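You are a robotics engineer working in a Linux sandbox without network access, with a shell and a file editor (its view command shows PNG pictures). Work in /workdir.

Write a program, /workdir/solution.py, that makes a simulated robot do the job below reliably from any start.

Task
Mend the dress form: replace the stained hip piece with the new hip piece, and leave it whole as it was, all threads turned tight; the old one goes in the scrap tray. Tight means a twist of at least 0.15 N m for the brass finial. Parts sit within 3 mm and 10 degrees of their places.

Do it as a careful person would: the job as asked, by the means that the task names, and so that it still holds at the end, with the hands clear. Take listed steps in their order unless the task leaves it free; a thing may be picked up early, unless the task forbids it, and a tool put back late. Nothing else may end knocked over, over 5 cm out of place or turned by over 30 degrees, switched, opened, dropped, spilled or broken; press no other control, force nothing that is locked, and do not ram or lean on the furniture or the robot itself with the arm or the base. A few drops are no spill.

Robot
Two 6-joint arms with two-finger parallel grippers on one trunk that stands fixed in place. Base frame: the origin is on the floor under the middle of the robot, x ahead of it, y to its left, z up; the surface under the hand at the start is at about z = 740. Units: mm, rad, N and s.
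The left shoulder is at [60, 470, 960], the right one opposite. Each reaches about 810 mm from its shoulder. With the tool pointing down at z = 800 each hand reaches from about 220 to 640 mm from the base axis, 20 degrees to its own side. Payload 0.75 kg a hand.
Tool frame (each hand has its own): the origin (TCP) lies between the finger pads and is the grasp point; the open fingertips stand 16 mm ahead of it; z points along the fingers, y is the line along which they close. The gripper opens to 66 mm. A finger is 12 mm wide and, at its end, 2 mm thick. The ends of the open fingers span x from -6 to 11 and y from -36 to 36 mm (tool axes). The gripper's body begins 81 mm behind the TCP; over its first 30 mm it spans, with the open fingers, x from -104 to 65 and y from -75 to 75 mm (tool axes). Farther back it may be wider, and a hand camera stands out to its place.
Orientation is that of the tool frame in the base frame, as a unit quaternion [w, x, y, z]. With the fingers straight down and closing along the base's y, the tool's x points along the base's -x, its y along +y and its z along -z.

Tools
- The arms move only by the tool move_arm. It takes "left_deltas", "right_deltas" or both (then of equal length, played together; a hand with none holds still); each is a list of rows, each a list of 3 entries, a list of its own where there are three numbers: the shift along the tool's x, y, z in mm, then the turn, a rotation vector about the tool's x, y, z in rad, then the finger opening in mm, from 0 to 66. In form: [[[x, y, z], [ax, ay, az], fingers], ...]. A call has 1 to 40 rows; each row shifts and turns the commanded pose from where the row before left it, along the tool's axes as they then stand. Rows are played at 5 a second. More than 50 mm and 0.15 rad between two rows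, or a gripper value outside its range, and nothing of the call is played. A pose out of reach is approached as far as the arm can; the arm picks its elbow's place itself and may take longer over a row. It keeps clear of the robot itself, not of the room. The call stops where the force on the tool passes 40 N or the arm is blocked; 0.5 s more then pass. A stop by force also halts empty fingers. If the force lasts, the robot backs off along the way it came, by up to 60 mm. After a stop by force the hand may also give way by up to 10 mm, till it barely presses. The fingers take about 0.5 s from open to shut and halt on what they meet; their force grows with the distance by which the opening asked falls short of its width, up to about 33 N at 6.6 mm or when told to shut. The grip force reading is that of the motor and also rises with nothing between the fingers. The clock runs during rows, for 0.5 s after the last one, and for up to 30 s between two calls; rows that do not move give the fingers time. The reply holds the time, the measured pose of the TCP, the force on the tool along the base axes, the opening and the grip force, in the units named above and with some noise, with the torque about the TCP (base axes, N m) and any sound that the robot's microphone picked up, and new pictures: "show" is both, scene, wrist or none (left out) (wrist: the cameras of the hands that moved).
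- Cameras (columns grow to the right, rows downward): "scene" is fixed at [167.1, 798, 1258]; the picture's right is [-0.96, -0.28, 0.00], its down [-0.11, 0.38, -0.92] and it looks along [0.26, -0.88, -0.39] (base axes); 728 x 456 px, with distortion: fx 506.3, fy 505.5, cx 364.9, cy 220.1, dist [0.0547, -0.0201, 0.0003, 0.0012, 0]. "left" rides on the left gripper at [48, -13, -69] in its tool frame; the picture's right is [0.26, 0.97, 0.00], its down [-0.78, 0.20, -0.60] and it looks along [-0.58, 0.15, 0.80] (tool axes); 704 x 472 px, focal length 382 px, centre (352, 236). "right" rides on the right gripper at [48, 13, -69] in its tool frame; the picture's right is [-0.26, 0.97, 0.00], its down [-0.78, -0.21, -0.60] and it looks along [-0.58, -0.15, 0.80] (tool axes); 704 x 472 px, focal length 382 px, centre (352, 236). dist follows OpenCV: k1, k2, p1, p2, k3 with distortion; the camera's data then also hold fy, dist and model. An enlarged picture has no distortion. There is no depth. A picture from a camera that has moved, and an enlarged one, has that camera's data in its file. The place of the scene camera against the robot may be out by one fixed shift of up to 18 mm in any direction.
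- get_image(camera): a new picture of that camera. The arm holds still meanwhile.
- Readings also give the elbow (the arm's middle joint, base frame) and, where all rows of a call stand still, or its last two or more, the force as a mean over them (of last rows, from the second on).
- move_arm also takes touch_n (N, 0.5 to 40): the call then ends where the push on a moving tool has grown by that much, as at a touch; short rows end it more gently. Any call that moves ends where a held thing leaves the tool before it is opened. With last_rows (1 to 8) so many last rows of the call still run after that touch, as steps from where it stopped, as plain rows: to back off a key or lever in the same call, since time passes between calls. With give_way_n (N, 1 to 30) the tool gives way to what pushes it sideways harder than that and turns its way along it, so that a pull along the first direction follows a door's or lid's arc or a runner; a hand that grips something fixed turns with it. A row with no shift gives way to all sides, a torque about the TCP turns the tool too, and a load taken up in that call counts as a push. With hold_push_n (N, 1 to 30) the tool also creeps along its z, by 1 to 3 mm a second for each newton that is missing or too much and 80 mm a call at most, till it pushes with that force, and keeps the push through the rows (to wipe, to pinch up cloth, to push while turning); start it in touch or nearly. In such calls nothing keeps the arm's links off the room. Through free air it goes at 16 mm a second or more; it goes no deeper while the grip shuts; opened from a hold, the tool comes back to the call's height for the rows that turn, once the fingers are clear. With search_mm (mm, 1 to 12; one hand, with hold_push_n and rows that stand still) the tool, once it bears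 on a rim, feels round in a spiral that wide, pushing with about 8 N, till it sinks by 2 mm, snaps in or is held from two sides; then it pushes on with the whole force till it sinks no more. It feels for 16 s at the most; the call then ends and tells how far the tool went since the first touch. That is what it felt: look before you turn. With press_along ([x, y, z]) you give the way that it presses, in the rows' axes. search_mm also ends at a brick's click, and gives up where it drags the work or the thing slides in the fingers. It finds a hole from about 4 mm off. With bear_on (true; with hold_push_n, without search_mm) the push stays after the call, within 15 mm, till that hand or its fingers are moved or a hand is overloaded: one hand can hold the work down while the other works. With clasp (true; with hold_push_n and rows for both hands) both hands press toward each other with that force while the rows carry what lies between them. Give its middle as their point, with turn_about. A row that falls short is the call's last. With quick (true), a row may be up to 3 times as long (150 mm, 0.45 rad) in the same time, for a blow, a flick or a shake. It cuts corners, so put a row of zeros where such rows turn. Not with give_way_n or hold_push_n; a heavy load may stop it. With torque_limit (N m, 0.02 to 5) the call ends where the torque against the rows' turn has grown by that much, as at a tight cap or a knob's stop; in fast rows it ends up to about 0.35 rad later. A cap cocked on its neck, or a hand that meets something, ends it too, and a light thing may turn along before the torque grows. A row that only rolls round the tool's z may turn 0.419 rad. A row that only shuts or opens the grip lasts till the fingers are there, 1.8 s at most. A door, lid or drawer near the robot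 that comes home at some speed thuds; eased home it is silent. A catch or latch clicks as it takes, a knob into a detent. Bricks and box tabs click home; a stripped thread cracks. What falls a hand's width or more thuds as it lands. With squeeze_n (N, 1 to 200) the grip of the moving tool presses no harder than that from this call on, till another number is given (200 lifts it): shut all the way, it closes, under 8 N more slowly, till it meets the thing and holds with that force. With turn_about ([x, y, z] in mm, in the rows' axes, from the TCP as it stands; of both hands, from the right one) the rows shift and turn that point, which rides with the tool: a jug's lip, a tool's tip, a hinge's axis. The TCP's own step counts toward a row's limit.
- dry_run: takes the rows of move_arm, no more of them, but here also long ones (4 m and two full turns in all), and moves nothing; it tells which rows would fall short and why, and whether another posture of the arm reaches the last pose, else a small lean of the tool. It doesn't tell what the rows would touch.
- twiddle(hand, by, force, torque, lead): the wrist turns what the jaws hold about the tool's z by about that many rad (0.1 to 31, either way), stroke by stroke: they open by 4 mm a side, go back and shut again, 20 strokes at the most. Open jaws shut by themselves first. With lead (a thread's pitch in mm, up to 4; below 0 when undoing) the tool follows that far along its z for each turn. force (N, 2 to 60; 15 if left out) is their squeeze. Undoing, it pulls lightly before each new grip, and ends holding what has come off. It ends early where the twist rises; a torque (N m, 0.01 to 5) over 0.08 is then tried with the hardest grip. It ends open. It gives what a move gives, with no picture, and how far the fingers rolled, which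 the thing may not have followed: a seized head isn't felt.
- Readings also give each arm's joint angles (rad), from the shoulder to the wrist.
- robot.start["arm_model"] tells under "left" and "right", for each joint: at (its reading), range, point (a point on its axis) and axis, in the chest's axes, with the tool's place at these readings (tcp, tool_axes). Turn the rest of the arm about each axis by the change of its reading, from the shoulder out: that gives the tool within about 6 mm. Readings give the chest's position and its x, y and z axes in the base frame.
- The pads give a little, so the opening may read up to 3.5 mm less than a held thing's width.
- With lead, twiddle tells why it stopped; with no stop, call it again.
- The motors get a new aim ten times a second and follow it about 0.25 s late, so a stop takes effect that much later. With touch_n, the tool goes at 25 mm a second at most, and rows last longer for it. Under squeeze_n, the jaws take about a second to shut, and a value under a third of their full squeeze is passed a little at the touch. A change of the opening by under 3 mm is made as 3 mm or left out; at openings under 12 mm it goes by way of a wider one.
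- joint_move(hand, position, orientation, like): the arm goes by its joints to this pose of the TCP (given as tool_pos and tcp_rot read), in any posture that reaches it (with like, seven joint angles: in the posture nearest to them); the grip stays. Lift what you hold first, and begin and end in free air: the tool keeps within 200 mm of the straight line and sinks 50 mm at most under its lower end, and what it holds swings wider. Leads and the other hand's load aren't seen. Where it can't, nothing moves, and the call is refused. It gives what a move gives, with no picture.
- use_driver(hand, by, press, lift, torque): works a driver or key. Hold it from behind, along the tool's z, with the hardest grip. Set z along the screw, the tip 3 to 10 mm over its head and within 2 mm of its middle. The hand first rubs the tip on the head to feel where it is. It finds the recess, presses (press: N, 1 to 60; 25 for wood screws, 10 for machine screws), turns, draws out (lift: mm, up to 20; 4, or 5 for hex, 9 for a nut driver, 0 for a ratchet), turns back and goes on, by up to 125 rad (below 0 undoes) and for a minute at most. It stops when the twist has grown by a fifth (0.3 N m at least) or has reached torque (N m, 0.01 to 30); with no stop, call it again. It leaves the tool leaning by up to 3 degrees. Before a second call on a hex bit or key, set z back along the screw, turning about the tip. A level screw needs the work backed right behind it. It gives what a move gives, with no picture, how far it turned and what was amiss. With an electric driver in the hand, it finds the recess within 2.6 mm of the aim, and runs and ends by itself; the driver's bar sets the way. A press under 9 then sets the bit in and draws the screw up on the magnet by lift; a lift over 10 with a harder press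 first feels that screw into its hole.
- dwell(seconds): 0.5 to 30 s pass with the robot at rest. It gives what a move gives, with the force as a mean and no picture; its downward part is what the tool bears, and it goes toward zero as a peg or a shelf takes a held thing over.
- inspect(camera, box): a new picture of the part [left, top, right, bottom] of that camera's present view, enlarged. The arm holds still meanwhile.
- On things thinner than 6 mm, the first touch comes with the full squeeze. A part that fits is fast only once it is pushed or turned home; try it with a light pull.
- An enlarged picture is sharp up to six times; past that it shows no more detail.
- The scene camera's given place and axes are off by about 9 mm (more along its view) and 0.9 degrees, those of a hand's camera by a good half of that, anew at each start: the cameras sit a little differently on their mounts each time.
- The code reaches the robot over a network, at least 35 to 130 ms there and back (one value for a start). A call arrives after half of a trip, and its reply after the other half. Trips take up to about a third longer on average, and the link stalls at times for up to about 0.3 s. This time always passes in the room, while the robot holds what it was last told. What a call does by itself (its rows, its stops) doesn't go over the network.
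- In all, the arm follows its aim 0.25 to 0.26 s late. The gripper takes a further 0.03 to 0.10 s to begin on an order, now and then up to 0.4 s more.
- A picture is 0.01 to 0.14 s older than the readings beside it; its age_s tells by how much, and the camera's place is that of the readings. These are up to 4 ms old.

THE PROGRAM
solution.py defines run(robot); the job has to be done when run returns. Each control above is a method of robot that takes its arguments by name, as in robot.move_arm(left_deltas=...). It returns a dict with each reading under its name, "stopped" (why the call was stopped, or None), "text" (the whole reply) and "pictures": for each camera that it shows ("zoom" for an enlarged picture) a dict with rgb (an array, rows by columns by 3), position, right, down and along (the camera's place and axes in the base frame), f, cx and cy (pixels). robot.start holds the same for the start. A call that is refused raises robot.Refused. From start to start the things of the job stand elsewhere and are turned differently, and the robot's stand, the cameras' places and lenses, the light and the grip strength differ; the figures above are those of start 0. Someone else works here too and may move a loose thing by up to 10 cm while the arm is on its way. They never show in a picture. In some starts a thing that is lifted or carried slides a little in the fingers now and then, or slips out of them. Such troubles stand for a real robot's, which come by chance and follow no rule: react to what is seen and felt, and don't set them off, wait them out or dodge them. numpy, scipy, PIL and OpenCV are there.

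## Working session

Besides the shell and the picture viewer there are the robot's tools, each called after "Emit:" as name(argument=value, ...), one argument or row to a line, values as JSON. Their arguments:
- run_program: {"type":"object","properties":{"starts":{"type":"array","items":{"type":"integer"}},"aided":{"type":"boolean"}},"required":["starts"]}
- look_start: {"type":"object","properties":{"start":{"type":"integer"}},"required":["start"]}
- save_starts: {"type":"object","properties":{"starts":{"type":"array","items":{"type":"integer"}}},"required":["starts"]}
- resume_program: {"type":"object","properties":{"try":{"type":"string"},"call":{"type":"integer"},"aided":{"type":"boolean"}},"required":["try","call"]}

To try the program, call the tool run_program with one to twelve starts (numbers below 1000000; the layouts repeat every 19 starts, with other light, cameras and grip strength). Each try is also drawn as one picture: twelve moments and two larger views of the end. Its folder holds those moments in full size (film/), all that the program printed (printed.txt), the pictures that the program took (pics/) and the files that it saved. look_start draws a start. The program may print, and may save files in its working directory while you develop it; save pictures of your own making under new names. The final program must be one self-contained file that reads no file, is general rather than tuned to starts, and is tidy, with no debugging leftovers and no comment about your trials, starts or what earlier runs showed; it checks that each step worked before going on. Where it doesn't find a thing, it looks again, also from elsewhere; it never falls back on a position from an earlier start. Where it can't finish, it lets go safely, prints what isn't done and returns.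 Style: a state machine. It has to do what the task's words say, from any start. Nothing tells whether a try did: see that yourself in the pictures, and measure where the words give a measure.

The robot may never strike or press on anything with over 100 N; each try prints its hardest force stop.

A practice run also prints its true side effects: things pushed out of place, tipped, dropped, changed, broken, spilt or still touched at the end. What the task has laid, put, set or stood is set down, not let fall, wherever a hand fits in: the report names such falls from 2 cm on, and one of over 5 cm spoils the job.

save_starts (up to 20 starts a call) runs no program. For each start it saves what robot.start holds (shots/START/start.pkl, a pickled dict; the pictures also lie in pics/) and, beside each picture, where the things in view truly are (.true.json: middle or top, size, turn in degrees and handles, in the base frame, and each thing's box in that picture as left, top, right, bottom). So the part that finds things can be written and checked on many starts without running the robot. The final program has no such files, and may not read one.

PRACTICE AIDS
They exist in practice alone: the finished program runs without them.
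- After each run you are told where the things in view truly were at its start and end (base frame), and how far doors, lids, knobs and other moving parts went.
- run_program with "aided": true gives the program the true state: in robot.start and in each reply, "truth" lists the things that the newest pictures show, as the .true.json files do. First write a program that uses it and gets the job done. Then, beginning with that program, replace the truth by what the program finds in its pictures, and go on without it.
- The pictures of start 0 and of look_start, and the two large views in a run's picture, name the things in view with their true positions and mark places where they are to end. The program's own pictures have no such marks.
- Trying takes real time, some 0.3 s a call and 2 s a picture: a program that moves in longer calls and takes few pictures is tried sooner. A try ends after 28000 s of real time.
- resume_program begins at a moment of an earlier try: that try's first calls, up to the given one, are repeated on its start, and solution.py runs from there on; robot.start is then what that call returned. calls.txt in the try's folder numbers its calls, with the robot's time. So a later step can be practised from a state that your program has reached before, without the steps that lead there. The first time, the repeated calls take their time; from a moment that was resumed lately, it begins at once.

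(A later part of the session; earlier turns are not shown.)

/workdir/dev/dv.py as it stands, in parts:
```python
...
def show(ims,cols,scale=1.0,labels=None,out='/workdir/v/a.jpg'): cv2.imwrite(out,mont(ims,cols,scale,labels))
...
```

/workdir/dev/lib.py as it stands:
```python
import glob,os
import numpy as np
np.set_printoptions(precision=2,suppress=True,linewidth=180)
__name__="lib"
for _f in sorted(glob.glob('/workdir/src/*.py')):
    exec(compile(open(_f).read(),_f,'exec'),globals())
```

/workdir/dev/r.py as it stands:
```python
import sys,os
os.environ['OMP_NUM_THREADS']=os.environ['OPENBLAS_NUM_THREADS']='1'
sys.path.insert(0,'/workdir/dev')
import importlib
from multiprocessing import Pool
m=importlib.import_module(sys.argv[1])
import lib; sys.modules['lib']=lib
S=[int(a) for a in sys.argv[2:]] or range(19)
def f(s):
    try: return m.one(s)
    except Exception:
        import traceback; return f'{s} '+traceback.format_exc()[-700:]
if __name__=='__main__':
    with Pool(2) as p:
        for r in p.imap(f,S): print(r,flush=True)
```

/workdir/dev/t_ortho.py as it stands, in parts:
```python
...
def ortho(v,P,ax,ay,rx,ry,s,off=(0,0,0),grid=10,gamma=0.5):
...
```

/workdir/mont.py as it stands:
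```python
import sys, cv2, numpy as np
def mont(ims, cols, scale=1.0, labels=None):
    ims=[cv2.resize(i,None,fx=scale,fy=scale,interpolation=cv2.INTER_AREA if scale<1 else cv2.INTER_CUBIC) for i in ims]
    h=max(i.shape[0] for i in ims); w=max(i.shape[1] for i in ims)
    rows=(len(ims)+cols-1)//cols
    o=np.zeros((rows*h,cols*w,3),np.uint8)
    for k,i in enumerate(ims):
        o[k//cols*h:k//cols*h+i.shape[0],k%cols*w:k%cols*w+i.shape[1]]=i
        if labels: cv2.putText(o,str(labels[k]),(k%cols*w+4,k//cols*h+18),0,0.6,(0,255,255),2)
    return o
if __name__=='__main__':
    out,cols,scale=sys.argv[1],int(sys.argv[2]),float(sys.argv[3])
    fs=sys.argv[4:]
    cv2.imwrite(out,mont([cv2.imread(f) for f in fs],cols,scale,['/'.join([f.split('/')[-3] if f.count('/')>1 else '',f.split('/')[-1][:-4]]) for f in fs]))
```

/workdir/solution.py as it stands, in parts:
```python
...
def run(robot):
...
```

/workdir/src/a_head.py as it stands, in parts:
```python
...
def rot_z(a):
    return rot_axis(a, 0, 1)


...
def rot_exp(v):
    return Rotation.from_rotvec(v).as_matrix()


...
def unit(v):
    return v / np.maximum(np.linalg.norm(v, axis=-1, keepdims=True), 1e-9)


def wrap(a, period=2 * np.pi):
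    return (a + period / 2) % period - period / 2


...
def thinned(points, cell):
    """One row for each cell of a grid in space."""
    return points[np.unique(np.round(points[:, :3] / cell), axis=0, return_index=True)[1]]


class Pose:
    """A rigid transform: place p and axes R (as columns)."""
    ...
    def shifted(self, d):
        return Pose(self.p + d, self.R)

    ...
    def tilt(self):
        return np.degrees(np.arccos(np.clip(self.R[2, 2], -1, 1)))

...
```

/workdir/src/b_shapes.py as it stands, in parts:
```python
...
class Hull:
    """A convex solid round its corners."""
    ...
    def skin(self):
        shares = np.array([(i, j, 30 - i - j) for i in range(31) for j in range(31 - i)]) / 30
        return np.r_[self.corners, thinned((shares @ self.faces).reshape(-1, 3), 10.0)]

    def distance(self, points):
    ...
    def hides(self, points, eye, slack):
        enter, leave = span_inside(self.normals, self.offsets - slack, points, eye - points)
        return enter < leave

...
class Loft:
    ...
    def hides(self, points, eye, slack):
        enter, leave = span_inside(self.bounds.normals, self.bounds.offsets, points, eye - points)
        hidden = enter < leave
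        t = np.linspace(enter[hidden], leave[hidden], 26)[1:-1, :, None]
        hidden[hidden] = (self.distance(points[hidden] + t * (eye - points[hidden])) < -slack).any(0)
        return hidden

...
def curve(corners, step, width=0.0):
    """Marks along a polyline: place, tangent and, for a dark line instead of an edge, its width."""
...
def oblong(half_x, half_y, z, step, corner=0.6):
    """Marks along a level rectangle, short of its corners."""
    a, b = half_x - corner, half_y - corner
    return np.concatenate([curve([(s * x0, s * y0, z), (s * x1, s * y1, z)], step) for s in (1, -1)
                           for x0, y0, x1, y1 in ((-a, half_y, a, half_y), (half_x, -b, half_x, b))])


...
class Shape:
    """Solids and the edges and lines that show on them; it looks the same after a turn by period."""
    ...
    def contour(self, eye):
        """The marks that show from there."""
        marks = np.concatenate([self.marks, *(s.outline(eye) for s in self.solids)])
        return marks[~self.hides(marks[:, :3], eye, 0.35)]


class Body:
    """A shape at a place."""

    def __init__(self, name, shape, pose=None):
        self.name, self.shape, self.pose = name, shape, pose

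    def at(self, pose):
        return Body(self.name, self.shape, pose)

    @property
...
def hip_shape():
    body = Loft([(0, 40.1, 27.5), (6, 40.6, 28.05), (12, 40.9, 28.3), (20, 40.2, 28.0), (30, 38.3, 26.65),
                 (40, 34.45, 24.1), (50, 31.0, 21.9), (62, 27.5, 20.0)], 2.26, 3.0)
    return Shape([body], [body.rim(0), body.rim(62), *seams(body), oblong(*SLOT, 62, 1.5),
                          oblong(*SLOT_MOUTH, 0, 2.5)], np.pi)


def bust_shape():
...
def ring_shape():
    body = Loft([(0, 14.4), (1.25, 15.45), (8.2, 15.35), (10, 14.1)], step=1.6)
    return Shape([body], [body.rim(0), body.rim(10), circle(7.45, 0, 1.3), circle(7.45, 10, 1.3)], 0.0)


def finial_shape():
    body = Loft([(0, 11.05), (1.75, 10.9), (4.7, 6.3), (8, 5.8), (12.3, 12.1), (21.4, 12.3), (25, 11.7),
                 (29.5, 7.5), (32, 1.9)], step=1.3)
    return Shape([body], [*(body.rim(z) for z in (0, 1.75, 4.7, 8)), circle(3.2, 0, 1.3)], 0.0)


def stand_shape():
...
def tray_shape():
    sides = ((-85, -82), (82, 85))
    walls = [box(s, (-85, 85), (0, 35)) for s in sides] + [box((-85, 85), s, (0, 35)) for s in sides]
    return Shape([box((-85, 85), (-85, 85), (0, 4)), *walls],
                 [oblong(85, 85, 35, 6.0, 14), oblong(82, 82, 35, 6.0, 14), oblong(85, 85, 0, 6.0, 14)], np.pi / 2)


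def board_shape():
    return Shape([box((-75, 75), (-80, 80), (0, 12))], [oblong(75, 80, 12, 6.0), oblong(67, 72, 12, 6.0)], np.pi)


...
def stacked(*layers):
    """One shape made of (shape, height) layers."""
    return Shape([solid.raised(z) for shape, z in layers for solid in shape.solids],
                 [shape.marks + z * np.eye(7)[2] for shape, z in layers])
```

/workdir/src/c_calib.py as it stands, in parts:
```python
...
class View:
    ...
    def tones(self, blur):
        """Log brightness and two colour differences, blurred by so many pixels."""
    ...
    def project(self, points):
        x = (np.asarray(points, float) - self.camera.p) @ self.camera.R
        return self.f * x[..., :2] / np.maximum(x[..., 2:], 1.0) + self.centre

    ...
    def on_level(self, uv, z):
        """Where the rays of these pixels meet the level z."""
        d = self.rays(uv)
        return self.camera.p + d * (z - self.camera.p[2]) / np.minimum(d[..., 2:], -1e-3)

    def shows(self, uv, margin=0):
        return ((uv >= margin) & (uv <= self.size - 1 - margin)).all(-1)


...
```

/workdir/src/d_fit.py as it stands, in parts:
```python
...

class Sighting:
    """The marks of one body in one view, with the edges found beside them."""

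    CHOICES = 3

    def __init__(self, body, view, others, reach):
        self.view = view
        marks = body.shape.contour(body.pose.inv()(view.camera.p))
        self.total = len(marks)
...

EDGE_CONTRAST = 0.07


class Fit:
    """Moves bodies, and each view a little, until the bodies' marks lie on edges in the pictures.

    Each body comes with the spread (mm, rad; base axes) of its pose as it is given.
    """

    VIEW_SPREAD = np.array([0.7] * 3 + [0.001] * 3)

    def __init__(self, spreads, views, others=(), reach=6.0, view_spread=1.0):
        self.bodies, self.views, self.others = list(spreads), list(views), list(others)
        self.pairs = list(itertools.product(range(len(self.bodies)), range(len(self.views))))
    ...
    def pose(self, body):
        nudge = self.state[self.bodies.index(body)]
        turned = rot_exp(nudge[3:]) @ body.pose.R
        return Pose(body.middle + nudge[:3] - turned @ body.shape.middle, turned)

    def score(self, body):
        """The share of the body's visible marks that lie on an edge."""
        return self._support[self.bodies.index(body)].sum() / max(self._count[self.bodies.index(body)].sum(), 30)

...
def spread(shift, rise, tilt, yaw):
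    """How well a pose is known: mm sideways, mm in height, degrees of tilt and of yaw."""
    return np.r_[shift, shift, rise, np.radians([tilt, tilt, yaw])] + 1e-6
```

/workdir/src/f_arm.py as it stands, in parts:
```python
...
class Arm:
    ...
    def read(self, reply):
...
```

View /workdir/v/a.jpg

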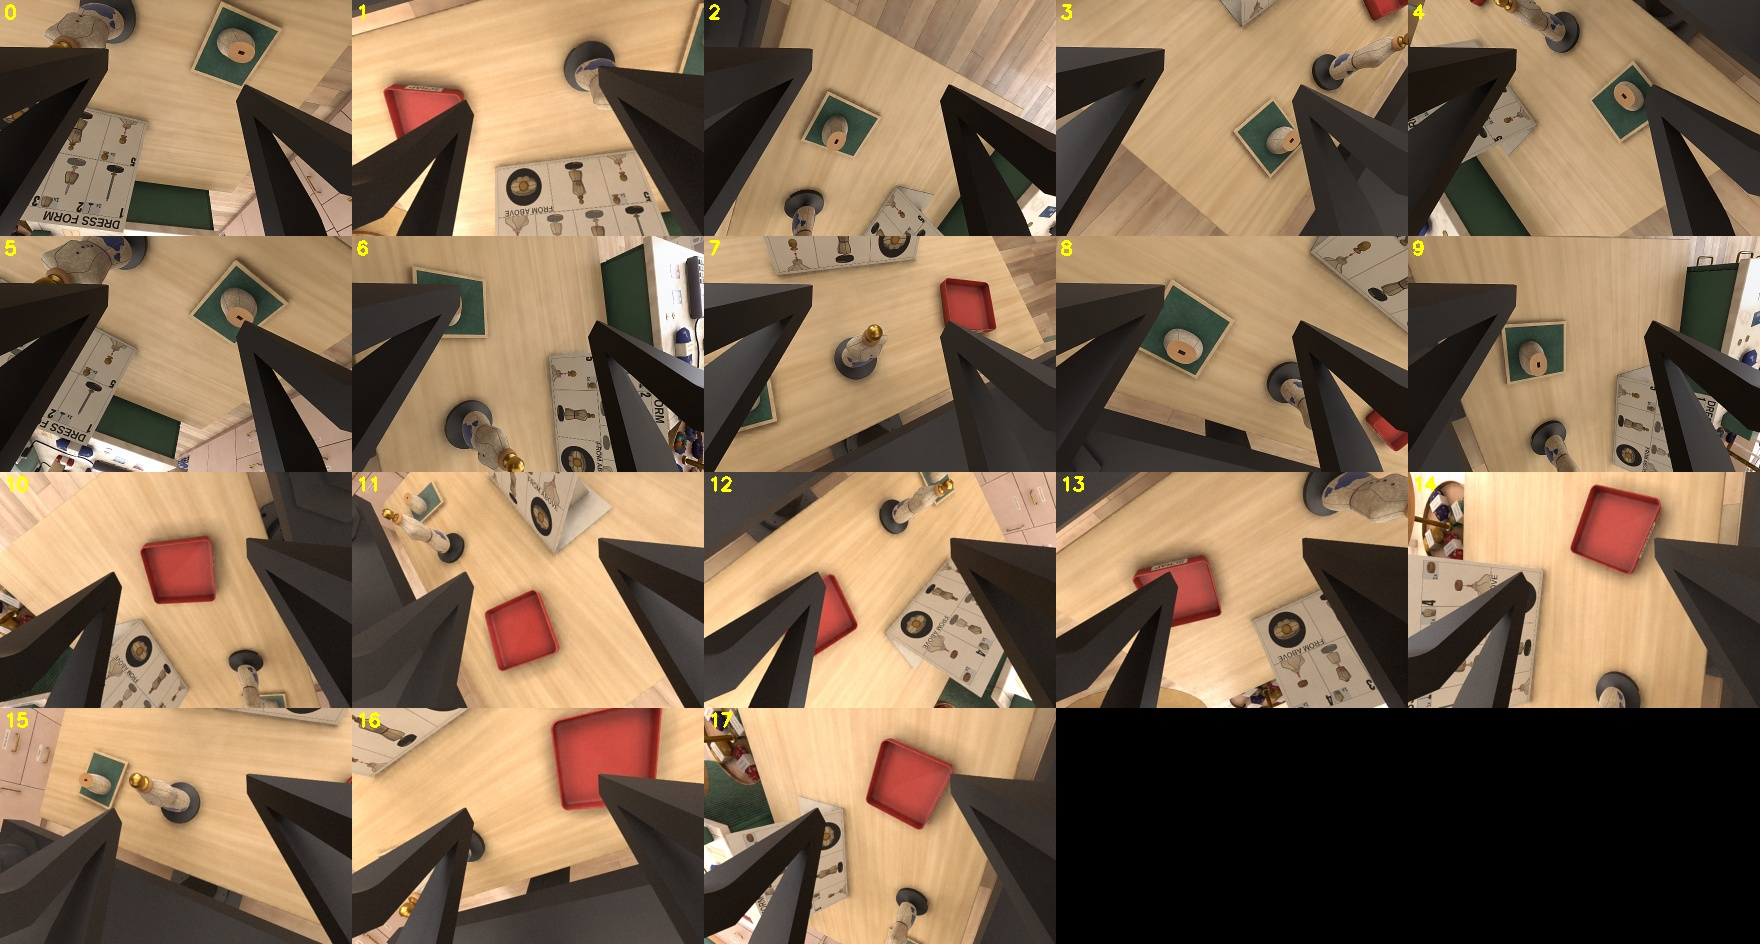

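```bash
cd /workdir
python3 - <<'E'
import sys; sys.path.insert(0,'dev')
from dv import *
for s in range(19):
    D=pickle.load(open(f'dev/cal_{s}.pkl','rb'));T=D['truth'];P=D['points']
    g=lambda n:'%s %d'%(np.int32(T[n]['centre'][:2]),T[n]['yaw'])
    m=(P[:,2]>760)&(P[:,0]>550)&(P[:,0]<900)
    print(s,g('dress form stand'),'| new',g('new hip piece'),T['new hip piece']['tilt'],'| board',g('spare part board'),'| tray',g('scrap tray'),'| leaf',g('dress form leaflet'),m.sum())
E
```

```text
0 [465  86] -110 | new [253 279] -70 0 | board [293 277] -68 | tray [ 357 -320] -91 | leaf [669 122] -92 167
1 [ 308 -106] -68 | new [354 313] 20 13 | board [325 213] -89 | tray [ 336 -313] -65 | leaf [ 660 -128] -81 148
2 [367   1] -23 | new [450 221] 129 0 | board [395 268] -121 | tray [ 430 -207] -90 | leaf [ 711 -140] -86 109
3 [428 -58] -35 | new [502 256] -180 0 | board [443 246] -71 | tray [ 393 -287] -125 | leaf [ 728 -106] -101 172
4 [379  38] -90 | new [372 314] -94 0 | board [392 321] -97 | tray [ 418 -364] -109 | leaf [736 -61] -94 112
5 [395   8] -141 | new [337 273] -130 10 | board [354 376] -97 | tray [ 406 -232] -89 | leaf [710 180] -107 255Traceback (most recent call last):
  File "<stdin>", line 7, in <module>
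  File "<stdin>", line 5, in <lambda>
KeyError: 'dress form leaflet'
```

```bash
cd /workdir; cat > dev/t_o3.py <<'E'
from dv import *
from t_ortho import ortho
D=pickle.load(open('dev/cal_0.pkl','rb'));V=D['views'];T=D['truth']
def P(n): t=T[n];return Pose(t['centre'][:2]+[740],rot_z(np.radians(t['yaw'])))
B=[Body('tray',tray_shape(),P('scrap tray')),Body('board',board_shape(),P('spare part board'))]
ims=[]
for b,z in zip(B,(35,12)):
    W=[v for v in V if v.chain is V[1 if b.name=='tray' else 0].chain]
    f=Fit({b:spread(8,3,0.2,3)},W,reach=10,view_spread=0.3);p=f.pose(b);print(b.name,b.pose.to(p))
    o=np.argsort(-f._count[0])[:3]
    for k in o: ims.append(ortho(W[k],p,(1,0,0),(0,1,0),(-100,100),(-100,100),3,(0,0,z),gamma=0.8));print(p.inv()(W[k].camera.p))
show(ims,3)
L=P('dress form leaflet');X=L.inv()(D['points']);X=X[(abs(X[:,0])<230)&(abs(X[:,1])<130)&(X[:,2]>5)]
print(np.polyfit(X[:,2],X[:,1],1),X.min(0),X.max(0))
E
python3 dev/t_o3.py
```

```text
tray [-1.97 -1.38  2.59 -0.   -0.    0.01]
[ 217.18 -103.19  456.94]
[173.47 229.73 483.65]
[-148.46 -149.8   411.63]
board [-1.42  0.18 -0.33 -0.   -0.   -0.  ]
[-93.5   45.63 511.93]
[ 17.95 218.45 407.54]
[-77.53 355.54 470.16]
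[   0.58 -103.34] [-201.24 -105.32    9.45] [174.29  49.43 260.69]
```

View /workdir/v/a.jpg

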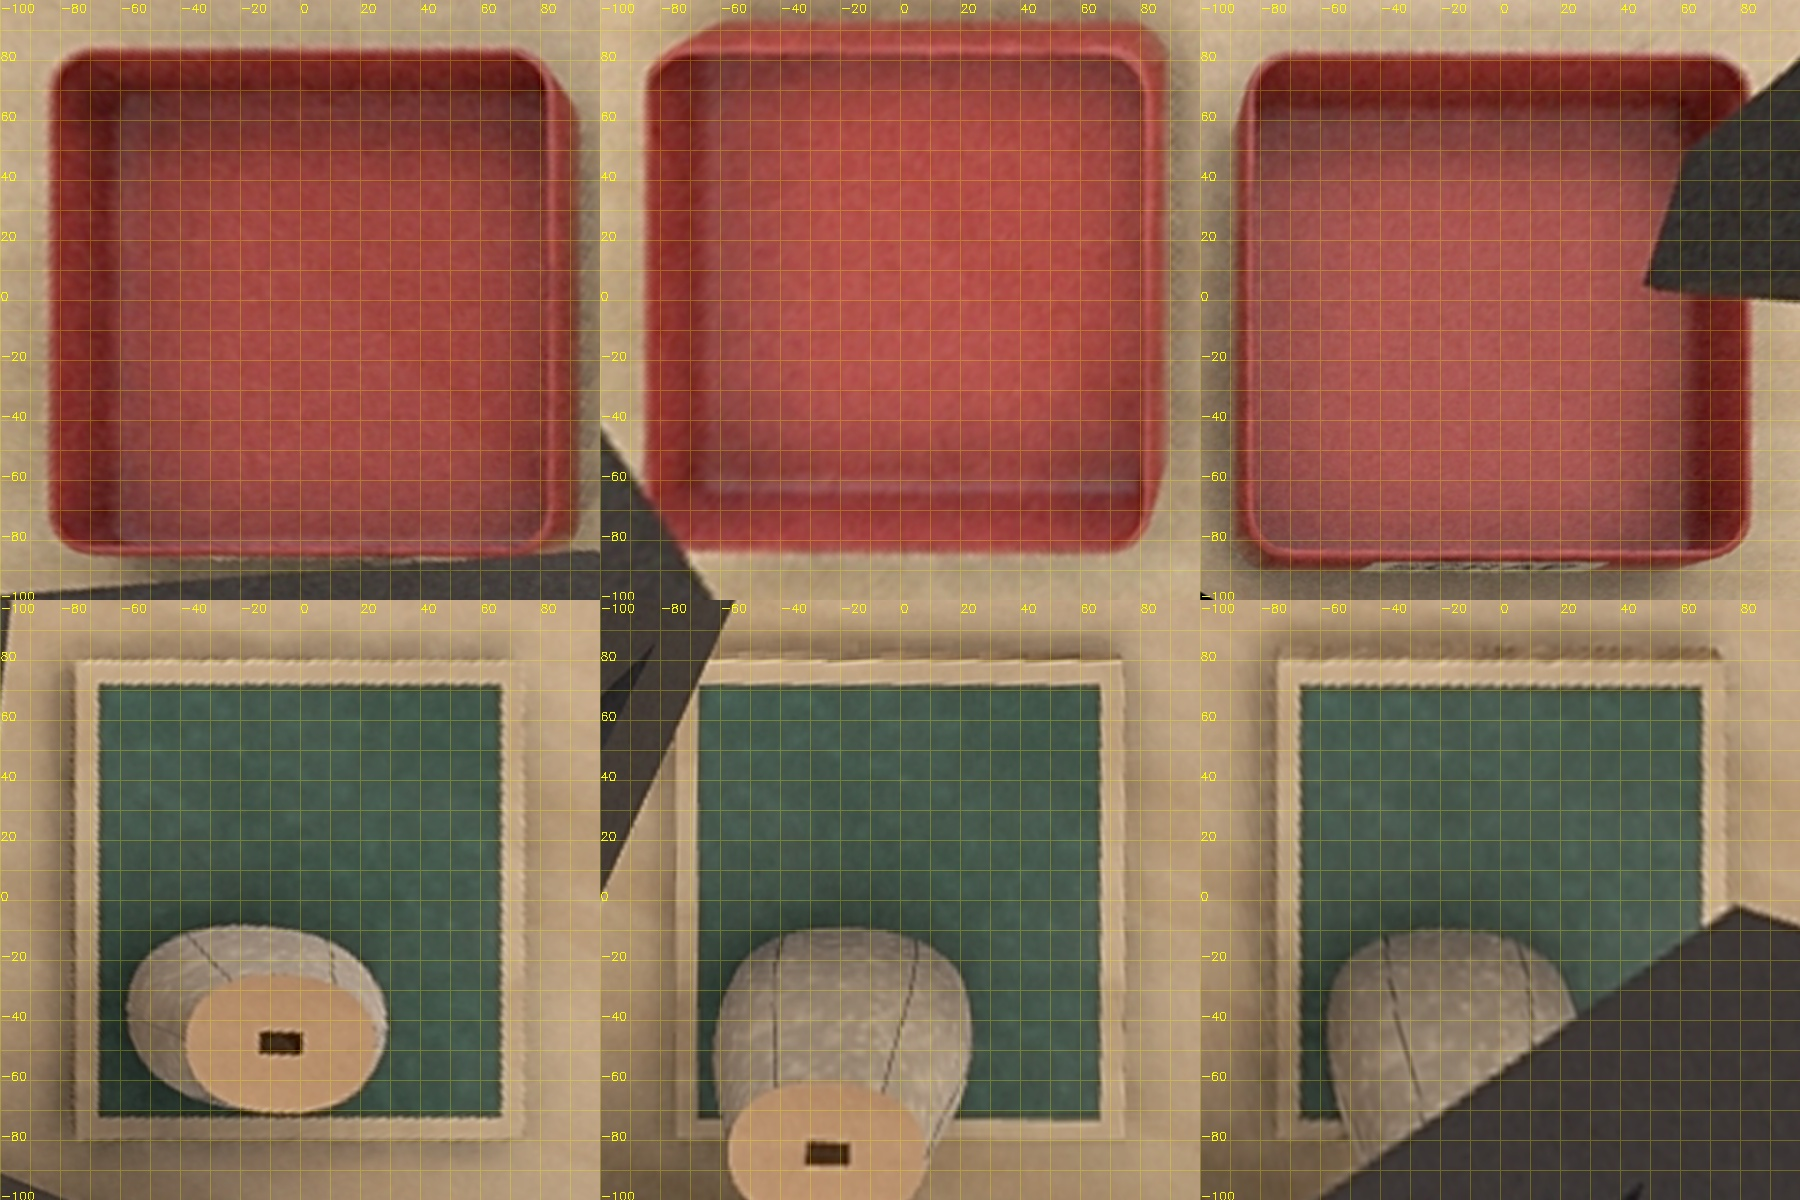

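```bash
cd /workdir; python3 - <<'E'
import re
p='src/b_shapes.py';s=open(p).read()
s=s.replace("""[oblong(85, 85, 35, 6.0, 14), oblong(82, 82, 35, 6.0, 14), oblong(85, 85, 0, 6.0, 14)], np.pi / 2)""",
"""[oblong(85, 85, 35, 6.0, 14), oblong(82, 82, 4, 6.0, 14), oblong(85, 85, 0, 6.0, 14)], np.pi / 2)""")
s=s.replace("""oblong(67, 72, 12, 6.0)], np.pi)
""","""oblong(67.4, 72.4, 12, 6.0)], np.pi)


def leaflet_shape():
    face = np.array([(-210, -96, 3), (210, -96, 3), (210, 53, 263), (-210, 53, 263)])
    return Shape([Hull(np.r_[face, face + [0, 3, -2]])], [curve(face[[k, k - 1]], 10.0) for k in range(4)])
""")
s=s.replace("""        return marks[~self.hides(marks[:, :3], eye, 0.35)]
""","""        return marks[~self.hides(marks[:, :3], eye, 0.35)]

    @functools.lru_cache(maxsize=None)
    def sketch(self, towards):
        \"\"\"A few of the marks that show from afar in that direction.\"\"\"
        marks = self.contour(self.middle + 400 * unit(np.array(towards)))
        return marks[np.linspace(0, len(marks) - 1, 48).astype(int)].astype(np.float32)

    def resting(self, R, z):
        \"\"\"The pose with these axes that has the middle over the origin and the lowest point at z.\"\"\"
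        return Pose([*-(R @ self.middle)[:2], z - (self.corners @ R[2]).min()], R)
""")
s=s.replace("""        shares = np.array([(i, j, 30 - i - j) for i in range(31) for j in range(31 - i)]) / 30
        return np.r_[self.corners, thinned((shares @ self.faces).reshape(-1, 3), 10.0)]""",
"""        shares = np.array([(i, j, 30 - i - j) for i in range(31) for j in range(31 - i)]) / 30
        cell = max(10.0, np.ptp(self.corners, axis=0).max() / 20)
        return np.r_[self.corners, thinned((shares @ self.faces).reshape(-1, 3), cell)]""")
open(p,'w').write(s)
p='src/d_fit.py';s=open(p).read()
s=s.replace('''

EDGE_CONTRAST = 0.07


class Fit''','''

class Fit''').replace('''class Sighting:''','''EDGE_CONTRAST = 0.07


class Sighting:''')
s+='''

def edge_evidence(view, reach, level, others):
    """For eight directions, how far each pixel speaks for or against an edge within reach; zero where hidden."""
    dx, dy = (cv2.Sobel(view.tones(1.5), -1, *order) * 0.4 for order in ((1, 0), (0, 1)))
    xx, xy, yy = (dx * dx).sum(2), (dx * dy).sum(2), (dy * dy).sum(2)
    strength, twice = (xx + yy) / (xx + yy + (1.3 * EDGE_CONTRAST) ** 2), np.arctan2(2 * xy, xx - yy)
    disc = cv2.getStructuringElement(cv2.MORPH_ELLIPSE, (2 * int(np.clip(reach, 1, 15)) + 1,) * 2)
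    maps = np.array([cv2.dilate(strength * np.maximum(np.cos(twice - k * np.pi / 4), 0) ** 3, disc) for k in range(8)])
    maps = np.array([cv2.blur(m, disc.shape) for m in maps - 0.15 - 0.8 * maps.mean(0)])
    cells = np.mgrid[4:view.size[0]:8, 4:view.size[1]:8].T
    ground = view.on_level(cells.reshape(-1, 2), level)
    hidden = np.any([b.hides(ground, view.camera.p, -2.0) for b in (*view.hands, *others)], axis=0)
    shown = 1 - cv2.dilate(hidden.reshape(cells.shape[:2]).astype(np.float32), None)
    return maps * cv2.resize(shown, tuple(view.size))


def scan(shape, attitudes, area, views, others, count=3):
    """The poses, among the attitudes shifted all over an area (low and high x, y), that the edges speak for most."""
    step = float(np.clip(shape.radius / 11, 2.0, 14.0))
    grid = np.mgrid[area[0][0]:area[1][0]:step, area[0][1]:area[1][1]:step, 0:1][..., 0].transpose(1, 2, 0)
    width, level = int(110 / step), attitudes[0](shape.middle)[2]
    tiles = [np.s_[i:i + width, j:j + width] for i in range(0, len(grid), width) for j in range(0, grid.shape[1], width)]
    total = np.zeros((len(attitudes), *grid.shape[:2]), np.float32)
    for view in views:
        camera = view.camera
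        distance = np.linalg.norm(view.on_level(view.centre, level) - camera.p)
        maps = edge_evidence(view, 0.7 * step * view.f / min(distance, 600), level, others)
        maps = np.pad(maps, ((0, 0), (1, 1), (0, 0))).reshape(-1, view.size[0])
        for tile in tiles:
            places = grid[tile].reshape(-1, 3)
            middles = places + level * UP
            if not (view.shows(view.project(middles), -shape.radius / 2) & (view.depth(middles) > 50)).any():
                continue
            shifts = (places @ camera.R).astype(np.float32).T[:, :, None]
            for k, attitude in enumerate(attitudes):
                marks = shape.sketch(tuple(np.round(5 * unit((camera.p - middles.mean(0)) @ attitude.R))))
                local = camera.inv() @ attitude
                x, tangents = local(marks[:, :3]), marks[:, 3:6] @ local.R.T
                normals = np.cross(x + shifts.mean(1).T, tangents)
                layer = np.round(np.arctan2(normals[:, 1], normals[:, 0]) * 8 / np.pi) % 8
                u, v, depth = shifts + x.T[:, None].astype(np.float32)
                scale = view.f / np.maximum(depth, 30)
                row = np.clip(v * scale + np.float32(view.centre[1] + 1), 0, int(view.size[1]) + 1)
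                found = cv2.remap(maps, u * scale + np.float32(view.centre[0]),
                                  row + (layer * (view.size[1] + 2)).astype(np.float32), cv2.INTER_NEAREST)
                total[k][tile] += found.mean(1).reshape(grid[tile].shape[:2])
    best = total.max(0)
    peaks = np.argwhere((best == ndimage.maximum_filter(best, 7)) & (best > 0.6 * best.max()))
    peaks = sorted(map(tuple, peaks), key=lambda peak: -best[peak])[:count]
    return [attitudes[total[:, i, j].argmax()].shifted(grid[i, j]) for i, j in peaks]
'''
open(p,'w').write(s)
E
cat > dev/t_scan.py <<'E'
from dv import *
cv2.setNumThreads(1)
def atts(shape,leans,zs,stepdeg=15):
    yaws=np.arange(0,max(shape.period,1e-3),np.radians(stepdeg))
    return [shape.resting(rot_exp(np.radians(l)*level(d))@rot_z(y),z) for l,z in zip(leans,zs) for d in (range(0,360,60) if l else [0]) for y in yaws]
FORM=stacked((stand_shape(),0),(hip_shape(),48),(bust_shape(),110),(ring_shape(),198),(finial_shape(),208))
def one(s):
    D=pickle.load(open(f'/workdir/dev/cal_{s}.pkl','rb'));V=D['views'];T=D['truth'];o=f'{s}'
    A=((200,-560),(640,560));K=[]
    for name,tn,shape,at,area,sp,reach in [('leaf','dress form leaflet',leaflet_shape(),((0,),(740,),6),((500,-450),(900,450)),spread(15,3,.5,5),25),
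        ('form','dress form stand',FORM,((0,),(740,),20),A,spread(8,3,.3,15),12),('tray','scrap tray',tray_shape(),((0,),(740,),9),A,spread(8,2,.3,6),14),('board','spare part board',board_shape(),((0,),(740,),9),A,spread(8,2,.3,6),14),
        ('new','new hip piece',hip_shape(),((0,0,15),(752,740,740),20),A,spread(6,5,6,12),8)]:
        t=time.time()
        C=scan(shape,atts(shape,*at),area,V,[k for k in K if k.name in('leaf','form')]);t1=time.time()-t
        R=[]
        for c in C:
            b=Body(name,shape,c);f=Fit({b:sp},V,K,reach);R.append((f.score(b),f.pose(b)))
        sc,p=max(R,key=lambda r:r[0]);K.append(Body(name,shape,p))
        tr=T.get(tn)
        o+=f" | {name} {np.array([r[0] for r in R])} t{t1:.0f}+{time.time()-t-t1:.0f}"
        if tr: o+=f" d{np.round((K[-1].middle if name=='new' else p.p)[:2]-tr['centre'][:2])} y{np.degrees(wrap(p.yaw()-np.radians(tr['yaw']),shape.period)):.0f}"+(f" tilt{p.tilt():.0f}/{tr['tilt']}" if name=='new' else '')
    return o
E
time python3 dev/r.py t_scan 0 1 5 10
```

```text
0 | leaf [0.74 0.47] t7+0 d[-2. -1.] y0 | form [0.58] t5+1 d[-2. -1.] y-1 | tray [0.58 0.3 ] t3+0 d[-3. -2.] y0 | board [0.74 0.35] t4+0 d[-1.  0.] y-0 | new [0.62 0.13 0.15] t23+1 d[-1.  1.] y-0 tilt0/0
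1 | leaf [0.82 0.58] t7+0 d[-2. -4.] y-0 | form [0.61] t5+1 d[-1. -2.] y-1 | tray [0.64] t3+0 d[-4. -2.] y-0 | board [0.71 0.38] t4+0 d[ 0. -3.] y-1 | new [0.57] t23+0 d[ 1. -3.] y1 tilt13/13
5 | leaf [0.72] t7+0 d[ 0. -6.] y-0 | form [0.55] t4+1 d[-1. -2.] y-0 | tray [0.54] t3+0 d[-4. -1.] y-1 | board [0.66 0.33] t4+0 d[ 4. -1.] y-1 | new [0.49] t24+0 d[ 2. -1.] y0 tilt10/10
10 | leaf [0.75 0.54] t7+0 d[-6.  3.] y-0 | form [0.55] t4+1 d[-5.  3.] y1 | tray [0.54] t3+0 d[-4.  1.] y0 | board [0.36 0.62] t4+1 d[-6.  2.] y0 | new [0.53] t24+0 d[-6.  2.] y0 tilt0/0
real	1m29.483s
user	2m53.211s
sys	0m3.011s
```

```bash
cd /workdir; sed -i "s/t=time.time()$/t=time.time()\n        if name=='new': area=(K[-1].pose.p[:2]-135,K[-1].pose.p[:2]+135)/" dev/t_scan.py; python3 - <<'E'
import sys; sys.path.insert(0,'dev')
import cProfile,pstats,t_scan
cProfile.run('print(t_scan.one(7))','/tmp/p');pstats.Stats('/tmp/p').sort_stats('tottime').print_stats(12)
E
```

```text
7 | leaf [0.73] t9+0 d[ 1. -4.] y-0 | form [0.52] t6+1 d[ 2. -3.] y0 | tray [0.6 0.3] t3+1 d[-0. -2.] y0 | board [0.6  0.39] t5+1 d[ 3. -2.] y0 | new [0.43] t6+0 d[ 3. -2.] y-1 tilt12/12
Tue Dec 29 19:19:36 2026    /tmp/p

         16561084 function calls (16561059 primitive calls) in 33.133 seconds

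   Ordered by: internal time
   List reduced from 358 to 12 due to restriction <12>

   ncalls  tottime  percall  cumtime  percall filename:lineno(function)
        5    8.938    1.788   29.677    5.935 /workdir/src/d_fit.py:148(scan)
   462893    3.679    0.000    3.679    0.000 {method 'reduce' of 'numpy.ufunc' objects}
       90    2.994    0.033    7.836    0.087 /workdir/src/d_fit.py:133(edge_evidence)
      810    1.789    0.002    1.789    0.002 {dilate}
    93918    1.341    0.000    1.341    0.000 {remap}
     4392    0.637    0.000    1.013    0.000 /workdir/src/b_shapes.py:84(distance)
     9985    0.445    0.000    1.350    0.000 /workdir/src/b_shapes.py:5(span_inside)
   113072    0.401    0.000    0.508    0.000 /workdir/src/a_head.py:101(__call__)
```

```bash
cd /workdir; cat dev/x.py; grep -n "squeeze" -r runs/014_start0/*.py runs/020_start0/*.py 2>/dev/null | head; ls runs/020_start0; tail -5 runs/020_start0/calls.txt | cut -c1-400
```

```text
"helpers for experiments"
from lib import *
import pickle
def setup(robot,faults=None):
    g=Rig(robot);g.views=[];g.log=[]
    if faults:
        for a in g.arms: a.chain.faults=faults[a.hand]
    return g
def save(g): pickle.dump(dict(views=g.views,log=g.log,ch={a.hand:a.chain for a in g.arms}),open('log.pkl','wb'))
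def keep(g,v,tag): v.tag=tag;v.truth=g.reply.get('truth');g.views.append(v);return v
def look_pose(ch,eye,target,pix=(0,-0.15),roll=0):
    d=rot_z(np.radians(roll))@ch.camera_mount().R@unit(np.array([pix[0],pix[1],1.]));w=unit(np.subtract(target,eye))
    dip=np.arcsin(np.clip(-w[2]/np.hypot(d[0],d[2]),-1,1))-np.arctan2(d[0],d[2])
    e=rot_y(np.pi/2+dip)@d;R=aim(heading(w)-heading(e),np.degrees(dip),roll)
    return Pose(np.array(eye)-R@ch.camera_mount().p,R)
def go(a,P,br=None):
    qs=[a.chain.joints_for(P,np.array([0,0,0,0,s,0])) for s in ((1,-1) if br is None else (br,))]
    qs=[q for q in qs if q is not None and within_limits(q)];q=min(qs,key=lambda q:abs(q[3]))
    st=a.follow(eased(a.q,q,a.chain));print('go',a.hand,q,a.tool.to(P)[:3],(a.q-q)*1e3,st,a.rig.reply['time_s'])
def gl(a,P,step=6,**k):
    st=a.glide(P,step,**k);e=a.tool.to(P);print('glide',a.hand,e[:3],np.degrees(e[3:]),'F',a.force,st,a.rig.reply['time_s'])
def se(a,P,**k):
    t=a.rig.reply['time_s'];a.settle(P,**k);e=a.tool.to(P);print('settle',a.hand,e[:3],np.degrees(e[3:]),round(a.rig.reply['time_s']-t,1))
def peek(a,X,az,dist,dz=0,**k):
    go(a,look_pose(a.chain,np.array(X)-dist*rot_z(np.radians(az))[:,0]+[0,0,dz],X,**k))
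def truth(g,*names):
    print('   T',*[f"{t['name'][:9]} {t.get('centre')} {t['yaw']} {t.get('tilt')};" for t in g.reply.get('truth',[]) if any(n in t['name'] for n in names)])
def resume(robot,start=0,faults='/workdir/dev/faults0.pkl'):
    s0=pickle.load(open(f'/workdir/shots/{start%19}/start.pkl','rb'))
    r=robot.start
    class W:
        def __getattr__(s,k): return getattr(robot,k)
    w=W();w.start=dict(s0);pass
    g=setup(w,pickle.load(open(faults,'rb')))
    g.note(robot.dwell(seconds=0.5))
    for a in g.arms:
        a.command=a.q-a.chain.sag(a.q); a.jaws=66.0 if a.opening>64 else a.opening
    return w,g
runs/014_start0/solution.py:13:    R.set_jaws(0,squeeze_n=20);print(R.opening);keep(g,R.look(),'own_hip');truth(g,'hip','stand')
runs/020_start0/solution.py:22:        L.set_jaws(36);swing(a,b,z,z,step=8,say=False);L.settle(at(b,z),within=0.7,tries=3);L.set_jaws(0,squeeze_n=200);print('\nshut',L.opening,tr('stand','centre'))
calls.txt
film
film.png
log.pkl
printed.txt
solution.py
339 542.9 s move_arm
340 543.9 s move_arm
341 544.9 s move_arm
342 545.9 s move_arm
343 546.9 s move_arm
```

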